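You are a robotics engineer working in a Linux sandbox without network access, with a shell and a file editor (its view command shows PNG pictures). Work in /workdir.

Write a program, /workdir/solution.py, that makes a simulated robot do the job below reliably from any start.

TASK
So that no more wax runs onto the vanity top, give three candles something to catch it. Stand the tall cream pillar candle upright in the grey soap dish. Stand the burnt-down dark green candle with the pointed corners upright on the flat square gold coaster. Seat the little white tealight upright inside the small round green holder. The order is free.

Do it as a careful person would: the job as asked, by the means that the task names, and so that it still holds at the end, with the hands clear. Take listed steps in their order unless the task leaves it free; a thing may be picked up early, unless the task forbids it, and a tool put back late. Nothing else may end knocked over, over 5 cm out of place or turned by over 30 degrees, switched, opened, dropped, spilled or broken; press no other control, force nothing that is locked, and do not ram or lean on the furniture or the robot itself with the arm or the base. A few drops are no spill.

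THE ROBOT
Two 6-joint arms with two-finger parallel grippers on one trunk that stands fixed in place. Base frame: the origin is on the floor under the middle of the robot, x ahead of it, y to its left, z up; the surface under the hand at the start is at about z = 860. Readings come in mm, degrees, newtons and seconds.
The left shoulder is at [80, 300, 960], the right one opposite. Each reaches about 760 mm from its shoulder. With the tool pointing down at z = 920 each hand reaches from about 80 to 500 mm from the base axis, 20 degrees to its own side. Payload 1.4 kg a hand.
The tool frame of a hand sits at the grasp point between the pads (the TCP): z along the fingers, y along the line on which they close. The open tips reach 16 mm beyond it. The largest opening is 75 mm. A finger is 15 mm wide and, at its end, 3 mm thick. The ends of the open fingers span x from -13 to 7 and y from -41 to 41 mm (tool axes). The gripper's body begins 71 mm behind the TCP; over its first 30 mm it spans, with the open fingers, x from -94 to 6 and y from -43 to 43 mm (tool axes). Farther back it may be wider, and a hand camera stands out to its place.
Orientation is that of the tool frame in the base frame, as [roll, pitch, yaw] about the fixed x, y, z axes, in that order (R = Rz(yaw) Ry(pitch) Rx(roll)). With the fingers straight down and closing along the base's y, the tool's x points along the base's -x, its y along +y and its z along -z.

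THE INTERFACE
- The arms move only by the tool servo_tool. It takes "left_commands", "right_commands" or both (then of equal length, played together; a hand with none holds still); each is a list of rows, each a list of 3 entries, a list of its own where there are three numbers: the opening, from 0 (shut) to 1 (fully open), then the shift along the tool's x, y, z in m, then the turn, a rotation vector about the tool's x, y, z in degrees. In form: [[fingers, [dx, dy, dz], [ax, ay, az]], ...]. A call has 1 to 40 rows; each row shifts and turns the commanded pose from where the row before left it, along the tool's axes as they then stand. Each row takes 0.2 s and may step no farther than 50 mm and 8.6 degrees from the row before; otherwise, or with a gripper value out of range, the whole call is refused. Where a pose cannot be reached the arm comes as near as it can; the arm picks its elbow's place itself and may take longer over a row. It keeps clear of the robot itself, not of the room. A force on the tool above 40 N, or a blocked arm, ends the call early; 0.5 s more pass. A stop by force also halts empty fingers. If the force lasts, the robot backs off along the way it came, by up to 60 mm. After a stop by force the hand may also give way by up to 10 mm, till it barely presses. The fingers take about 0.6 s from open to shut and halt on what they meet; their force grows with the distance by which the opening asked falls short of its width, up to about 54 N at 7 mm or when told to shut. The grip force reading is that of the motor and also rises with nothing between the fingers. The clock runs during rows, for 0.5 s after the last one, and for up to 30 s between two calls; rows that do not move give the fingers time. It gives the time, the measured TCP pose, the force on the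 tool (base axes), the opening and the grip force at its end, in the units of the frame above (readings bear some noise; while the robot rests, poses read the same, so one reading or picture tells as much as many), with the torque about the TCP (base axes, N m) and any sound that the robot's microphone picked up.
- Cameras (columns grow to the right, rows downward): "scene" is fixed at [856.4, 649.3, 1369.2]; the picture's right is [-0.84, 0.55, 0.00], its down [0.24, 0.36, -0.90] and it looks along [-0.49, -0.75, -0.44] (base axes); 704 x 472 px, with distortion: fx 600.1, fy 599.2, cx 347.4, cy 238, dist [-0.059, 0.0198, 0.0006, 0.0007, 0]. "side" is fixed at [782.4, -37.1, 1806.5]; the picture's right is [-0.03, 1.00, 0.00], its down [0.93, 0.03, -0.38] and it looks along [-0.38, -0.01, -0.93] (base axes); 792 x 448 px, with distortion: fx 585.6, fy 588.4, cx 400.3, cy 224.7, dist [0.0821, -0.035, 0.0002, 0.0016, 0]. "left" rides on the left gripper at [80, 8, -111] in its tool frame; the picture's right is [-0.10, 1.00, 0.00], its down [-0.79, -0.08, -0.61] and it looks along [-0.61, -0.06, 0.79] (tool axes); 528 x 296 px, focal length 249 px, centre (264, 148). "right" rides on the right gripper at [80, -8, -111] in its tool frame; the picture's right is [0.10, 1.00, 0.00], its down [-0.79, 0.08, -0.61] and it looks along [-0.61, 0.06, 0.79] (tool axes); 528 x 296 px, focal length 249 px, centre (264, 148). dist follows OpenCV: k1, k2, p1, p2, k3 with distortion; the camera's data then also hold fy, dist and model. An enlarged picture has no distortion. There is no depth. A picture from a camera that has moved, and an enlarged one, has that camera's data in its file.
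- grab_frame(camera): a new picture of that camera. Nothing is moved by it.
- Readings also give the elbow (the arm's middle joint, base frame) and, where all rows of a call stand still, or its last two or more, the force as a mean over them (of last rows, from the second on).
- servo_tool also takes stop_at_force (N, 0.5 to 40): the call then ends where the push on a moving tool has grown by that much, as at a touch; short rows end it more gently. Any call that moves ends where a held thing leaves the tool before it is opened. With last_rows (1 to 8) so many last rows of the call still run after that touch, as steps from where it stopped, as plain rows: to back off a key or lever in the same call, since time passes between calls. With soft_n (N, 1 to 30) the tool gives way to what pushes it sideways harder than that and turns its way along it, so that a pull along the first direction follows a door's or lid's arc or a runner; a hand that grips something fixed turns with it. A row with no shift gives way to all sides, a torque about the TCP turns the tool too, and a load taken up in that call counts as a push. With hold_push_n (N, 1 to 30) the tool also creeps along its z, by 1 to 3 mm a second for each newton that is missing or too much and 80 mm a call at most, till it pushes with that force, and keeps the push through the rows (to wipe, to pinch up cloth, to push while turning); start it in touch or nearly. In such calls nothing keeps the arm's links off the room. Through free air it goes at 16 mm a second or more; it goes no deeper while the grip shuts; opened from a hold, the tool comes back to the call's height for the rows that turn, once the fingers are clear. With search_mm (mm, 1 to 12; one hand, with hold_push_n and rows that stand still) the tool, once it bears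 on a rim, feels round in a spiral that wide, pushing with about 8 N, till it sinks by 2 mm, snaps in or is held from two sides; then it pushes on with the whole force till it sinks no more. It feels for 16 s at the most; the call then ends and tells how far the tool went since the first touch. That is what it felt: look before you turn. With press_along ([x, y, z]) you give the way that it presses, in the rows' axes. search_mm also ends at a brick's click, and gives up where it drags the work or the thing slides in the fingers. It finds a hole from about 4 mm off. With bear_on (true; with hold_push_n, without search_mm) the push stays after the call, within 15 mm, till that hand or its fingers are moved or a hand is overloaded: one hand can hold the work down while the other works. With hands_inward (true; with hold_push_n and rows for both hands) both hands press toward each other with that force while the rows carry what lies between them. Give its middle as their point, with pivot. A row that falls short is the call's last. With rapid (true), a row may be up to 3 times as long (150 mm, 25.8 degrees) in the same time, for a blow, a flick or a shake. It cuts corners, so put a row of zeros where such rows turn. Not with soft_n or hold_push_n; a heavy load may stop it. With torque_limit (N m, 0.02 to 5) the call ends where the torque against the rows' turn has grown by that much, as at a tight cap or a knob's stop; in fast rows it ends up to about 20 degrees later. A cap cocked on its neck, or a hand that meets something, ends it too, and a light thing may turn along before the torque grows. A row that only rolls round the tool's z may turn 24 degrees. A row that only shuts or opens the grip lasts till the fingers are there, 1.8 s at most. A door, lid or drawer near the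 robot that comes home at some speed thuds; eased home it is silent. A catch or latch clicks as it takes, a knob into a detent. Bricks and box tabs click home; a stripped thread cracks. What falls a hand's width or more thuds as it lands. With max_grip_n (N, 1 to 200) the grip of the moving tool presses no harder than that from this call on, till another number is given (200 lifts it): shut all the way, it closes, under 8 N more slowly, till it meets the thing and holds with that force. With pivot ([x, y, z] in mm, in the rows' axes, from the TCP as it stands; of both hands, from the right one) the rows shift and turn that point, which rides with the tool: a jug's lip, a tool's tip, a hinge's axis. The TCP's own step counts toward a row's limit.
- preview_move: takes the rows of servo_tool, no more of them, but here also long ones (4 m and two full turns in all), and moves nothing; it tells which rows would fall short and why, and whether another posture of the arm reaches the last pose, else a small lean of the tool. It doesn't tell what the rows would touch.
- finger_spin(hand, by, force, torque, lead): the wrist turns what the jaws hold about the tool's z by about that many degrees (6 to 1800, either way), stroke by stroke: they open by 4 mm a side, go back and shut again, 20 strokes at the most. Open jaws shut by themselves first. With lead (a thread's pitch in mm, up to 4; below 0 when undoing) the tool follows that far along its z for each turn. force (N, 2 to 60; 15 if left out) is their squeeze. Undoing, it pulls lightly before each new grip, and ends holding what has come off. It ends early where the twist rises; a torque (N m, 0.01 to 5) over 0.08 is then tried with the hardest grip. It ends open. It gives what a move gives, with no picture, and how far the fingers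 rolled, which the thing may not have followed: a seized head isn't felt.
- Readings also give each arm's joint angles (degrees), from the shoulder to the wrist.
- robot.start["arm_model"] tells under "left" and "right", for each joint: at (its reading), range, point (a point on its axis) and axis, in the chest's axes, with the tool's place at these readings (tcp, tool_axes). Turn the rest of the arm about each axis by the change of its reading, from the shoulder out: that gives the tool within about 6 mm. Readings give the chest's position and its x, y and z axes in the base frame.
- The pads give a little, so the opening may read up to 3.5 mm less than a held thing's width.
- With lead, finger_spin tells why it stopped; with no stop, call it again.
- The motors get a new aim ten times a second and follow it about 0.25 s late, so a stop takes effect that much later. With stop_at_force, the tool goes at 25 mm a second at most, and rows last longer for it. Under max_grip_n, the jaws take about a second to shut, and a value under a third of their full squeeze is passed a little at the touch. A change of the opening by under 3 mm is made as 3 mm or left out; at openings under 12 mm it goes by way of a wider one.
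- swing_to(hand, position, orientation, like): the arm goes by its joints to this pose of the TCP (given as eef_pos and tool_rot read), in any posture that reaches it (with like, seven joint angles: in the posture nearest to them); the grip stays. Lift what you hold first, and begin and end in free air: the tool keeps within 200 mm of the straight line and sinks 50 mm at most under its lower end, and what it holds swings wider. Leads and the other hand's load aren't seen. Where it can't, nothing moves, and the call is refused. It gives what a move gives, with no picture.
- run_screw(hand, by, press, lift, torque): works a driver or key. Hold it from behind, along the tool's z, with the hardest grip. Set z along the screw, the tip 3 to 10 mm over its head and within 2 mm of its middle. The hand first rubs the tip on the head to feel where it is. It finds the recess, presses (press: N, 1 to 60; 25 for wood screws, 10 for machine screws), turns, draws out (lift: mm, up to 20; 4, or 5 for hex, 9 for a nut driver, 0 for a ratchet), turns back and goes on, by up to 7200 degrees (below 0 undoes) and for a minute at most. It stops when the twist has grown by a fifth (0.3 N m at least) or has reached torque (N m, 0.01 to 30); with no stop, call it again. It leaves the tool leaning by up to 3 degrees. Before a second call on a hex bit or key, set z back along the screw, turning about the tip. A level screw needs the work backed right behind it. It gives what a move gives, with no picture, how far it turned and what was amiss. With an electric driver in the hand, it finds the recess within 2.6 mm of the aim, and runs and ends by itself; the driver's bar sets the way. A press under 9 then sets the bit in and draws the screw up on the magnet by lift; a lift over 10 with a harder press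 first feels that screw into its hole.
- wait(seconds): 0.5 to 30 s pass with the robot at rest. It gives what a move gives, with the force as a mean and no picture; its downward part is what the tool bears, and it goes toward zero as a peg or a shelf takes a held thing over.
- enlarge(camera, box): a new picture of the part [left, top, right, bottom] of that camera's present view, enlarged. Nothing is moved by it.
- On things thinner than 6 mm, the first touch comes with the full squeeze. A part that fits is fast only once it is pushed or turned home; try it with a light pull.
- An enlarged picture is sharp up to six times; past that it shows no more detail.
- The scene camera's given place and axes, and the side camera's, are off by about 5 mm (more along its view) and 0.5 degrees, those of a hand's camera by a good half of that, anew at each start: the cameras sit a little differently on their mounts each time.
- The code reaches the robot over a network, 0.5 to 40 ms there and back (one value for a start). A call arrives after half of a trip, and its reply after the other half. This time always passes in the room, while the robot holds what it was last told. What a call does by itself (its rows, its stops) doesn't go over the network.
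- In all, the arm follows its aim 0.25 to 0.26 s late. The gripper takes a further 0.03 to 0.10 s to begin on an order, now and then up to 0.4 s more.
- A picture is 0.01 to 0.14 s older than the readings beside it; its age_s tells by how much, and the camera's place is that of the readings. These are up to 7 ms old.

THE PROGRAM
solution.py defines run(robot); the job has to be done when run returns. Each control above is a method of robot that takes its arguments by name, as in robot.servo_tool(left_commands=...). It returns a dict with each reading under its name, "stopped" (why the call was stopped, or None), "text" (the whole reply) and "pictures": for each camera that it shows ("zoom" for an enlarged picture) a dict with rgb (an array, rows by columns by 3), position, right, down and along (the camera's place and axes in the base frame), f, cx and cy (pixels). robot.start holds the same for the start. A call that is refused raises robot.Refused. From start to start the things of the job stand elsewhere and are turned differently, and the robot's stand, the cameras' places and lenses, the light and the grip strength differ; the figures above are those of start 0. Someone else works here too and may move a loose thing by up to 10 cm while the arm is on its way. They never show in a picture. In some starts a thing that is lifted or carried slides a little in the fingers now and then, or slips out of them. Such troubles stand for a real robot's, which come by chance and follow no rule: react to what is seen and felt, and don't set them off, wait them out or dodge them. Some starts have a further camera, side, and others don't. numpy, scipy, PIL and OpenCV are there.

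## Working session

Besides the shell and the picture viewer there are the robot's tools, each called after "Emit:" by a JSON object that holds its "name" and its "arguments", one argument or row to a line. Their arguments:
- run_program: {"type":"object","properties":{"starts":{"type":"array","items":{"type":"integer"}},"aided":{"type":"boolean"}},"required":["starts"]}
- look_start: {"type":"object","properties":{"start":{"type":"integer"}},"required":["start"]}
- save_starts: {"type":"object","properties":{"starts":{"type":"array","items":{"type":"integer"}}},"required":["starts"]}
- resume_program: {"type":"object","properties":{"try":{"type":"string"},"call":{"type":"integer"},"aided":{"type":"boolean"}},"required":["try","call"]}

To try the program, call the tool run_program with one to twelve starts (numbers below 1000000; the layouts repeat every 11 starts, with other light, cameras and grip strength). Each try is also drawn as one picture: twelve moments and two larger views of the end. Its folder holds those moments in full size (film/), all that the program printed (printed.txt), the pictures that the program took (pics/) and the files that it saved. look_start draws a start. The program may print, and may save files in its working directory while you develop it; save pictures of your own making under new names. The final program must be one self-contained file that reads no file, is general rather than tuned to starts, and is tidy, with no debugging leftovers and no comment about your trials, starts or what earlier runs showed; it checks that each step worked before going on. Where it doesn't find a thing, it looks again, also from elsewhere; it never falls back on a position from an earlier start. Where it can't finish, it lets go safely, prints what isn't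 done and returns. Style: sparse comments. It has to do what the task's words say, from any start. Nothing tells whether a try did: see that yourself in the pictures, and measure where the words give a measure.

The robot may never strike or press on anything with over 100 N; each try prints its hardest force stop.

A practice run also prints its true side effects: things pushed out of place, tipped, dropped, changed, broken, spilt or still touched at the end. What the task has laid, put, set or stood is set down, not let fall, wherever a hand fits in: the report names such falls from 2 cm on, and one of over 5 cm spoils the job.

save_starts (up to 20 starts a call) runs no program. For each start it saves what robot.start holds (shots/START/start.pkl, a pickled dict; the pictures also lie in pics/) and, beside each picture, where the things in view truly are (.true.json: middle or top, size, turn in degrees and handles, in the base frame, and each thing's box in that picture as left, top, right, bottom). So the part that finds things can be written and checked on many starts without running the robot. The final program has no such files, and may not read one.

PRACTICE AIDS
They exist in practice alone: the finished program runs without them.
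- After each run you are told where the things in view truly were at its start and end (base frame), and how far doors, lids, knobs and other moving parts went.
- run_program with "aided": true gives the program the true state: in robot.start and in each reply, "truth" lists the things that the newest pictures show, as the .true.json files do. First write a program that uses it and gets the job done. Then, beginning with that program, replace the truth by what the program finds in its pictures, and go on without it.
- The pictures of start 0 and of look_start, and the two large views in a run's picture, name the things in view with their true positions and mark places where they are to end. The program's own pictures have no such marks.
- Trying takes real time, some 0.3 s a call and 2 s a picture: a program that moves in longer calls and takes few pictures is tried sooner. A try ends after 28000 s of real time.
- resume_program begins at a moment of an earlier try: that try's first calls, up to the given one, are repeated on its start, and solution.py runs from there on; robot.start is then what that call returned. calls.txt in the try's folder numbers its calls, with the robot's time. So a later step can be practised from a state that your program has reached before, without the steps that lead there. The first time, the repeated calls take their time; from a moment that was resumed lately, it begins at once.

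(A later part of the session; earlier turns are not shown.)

View /workdir/dev/end033.png

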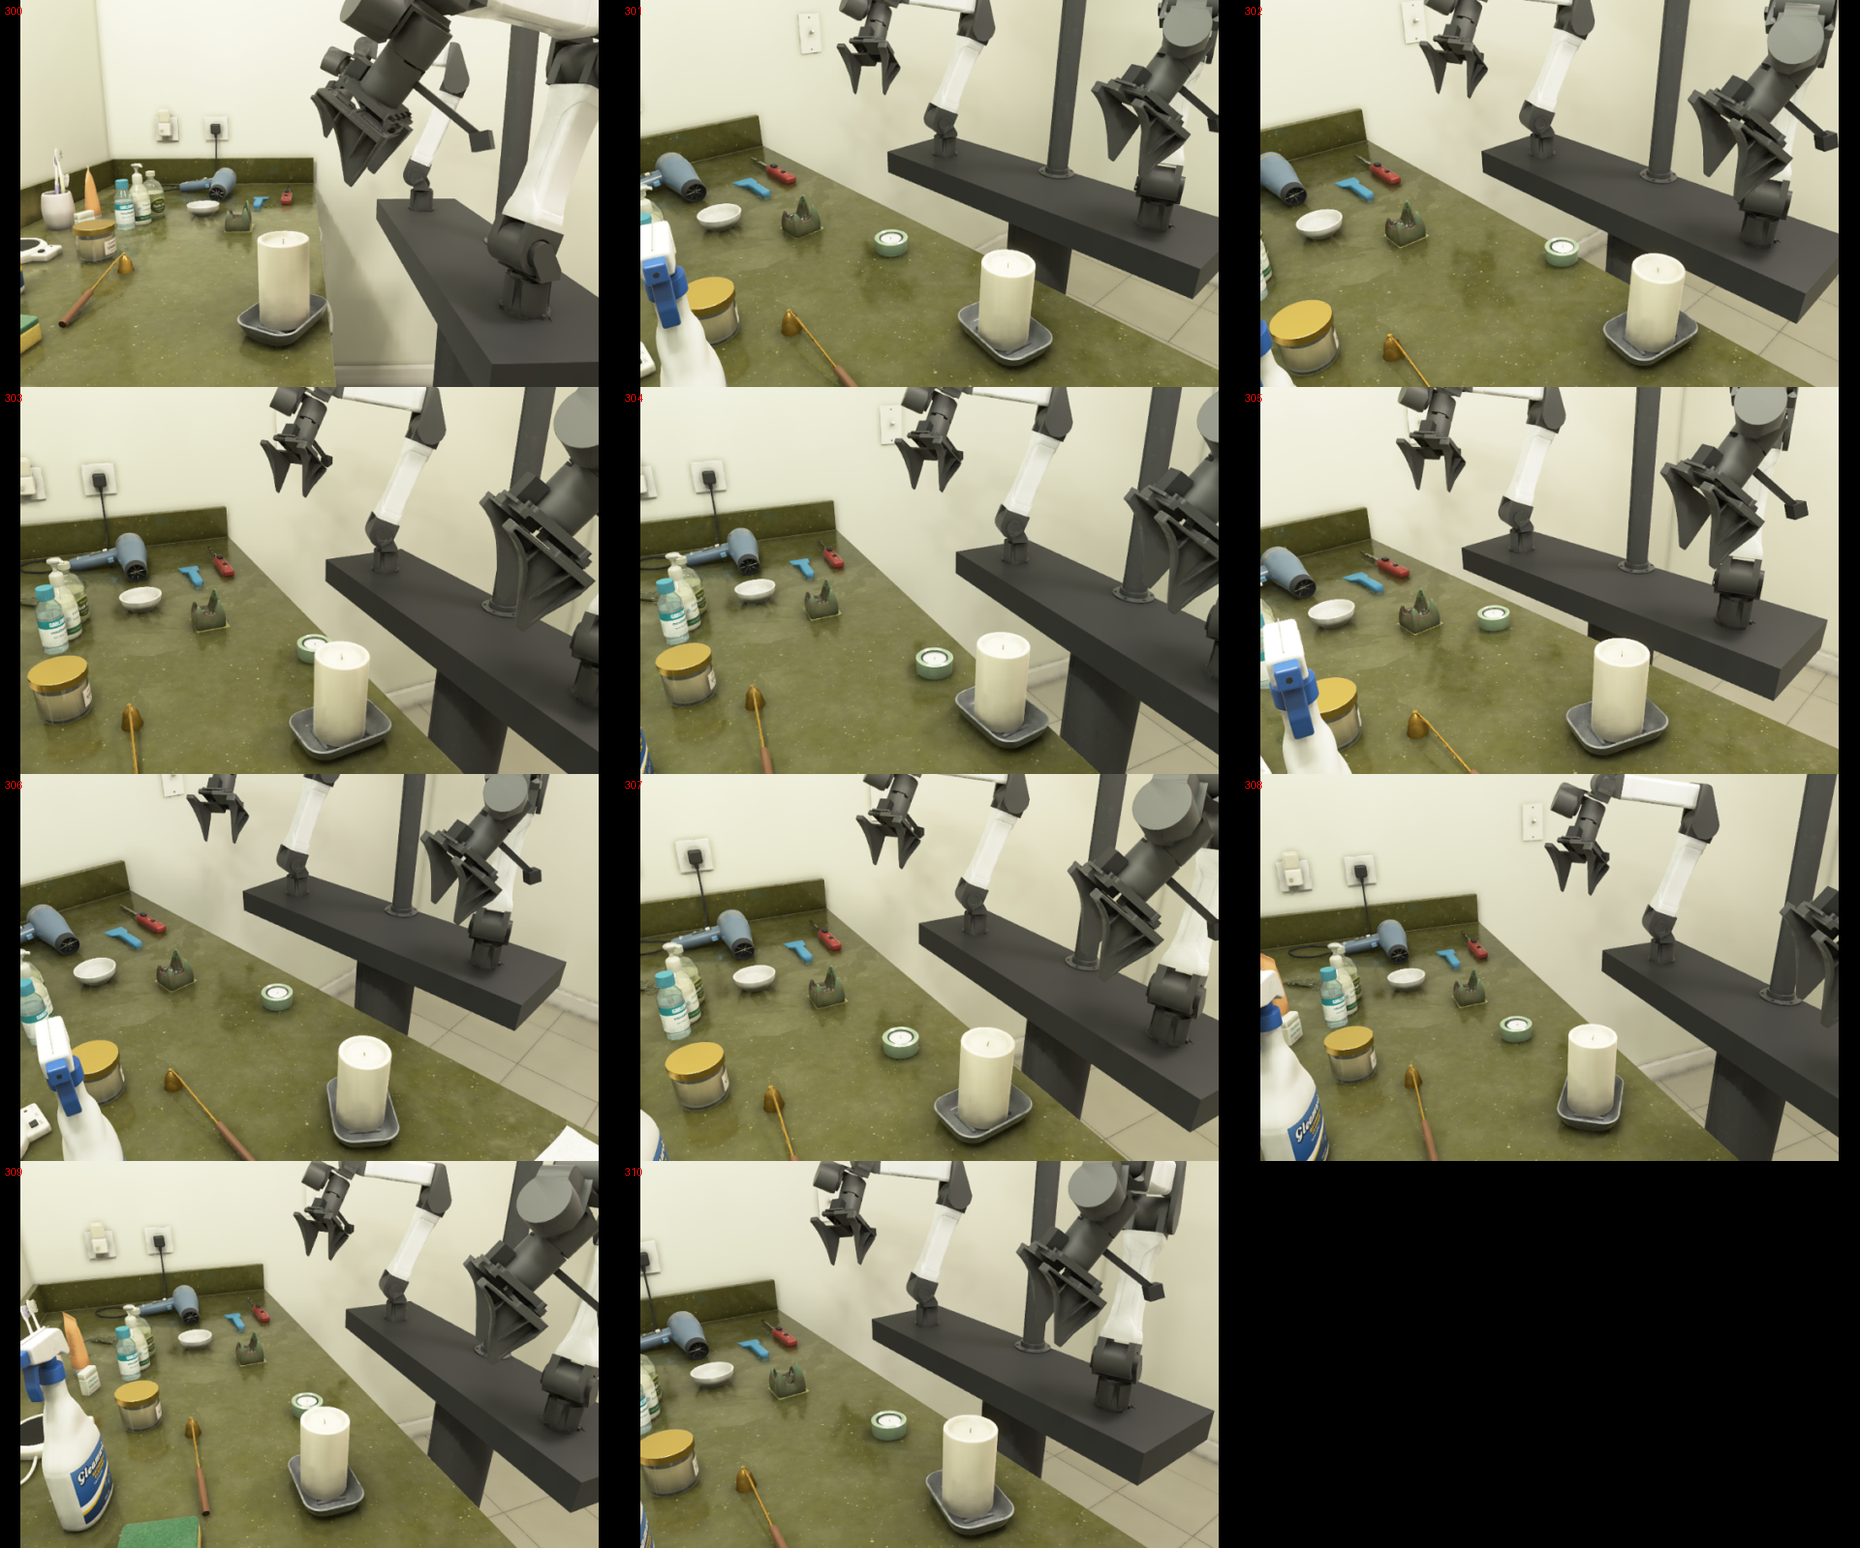

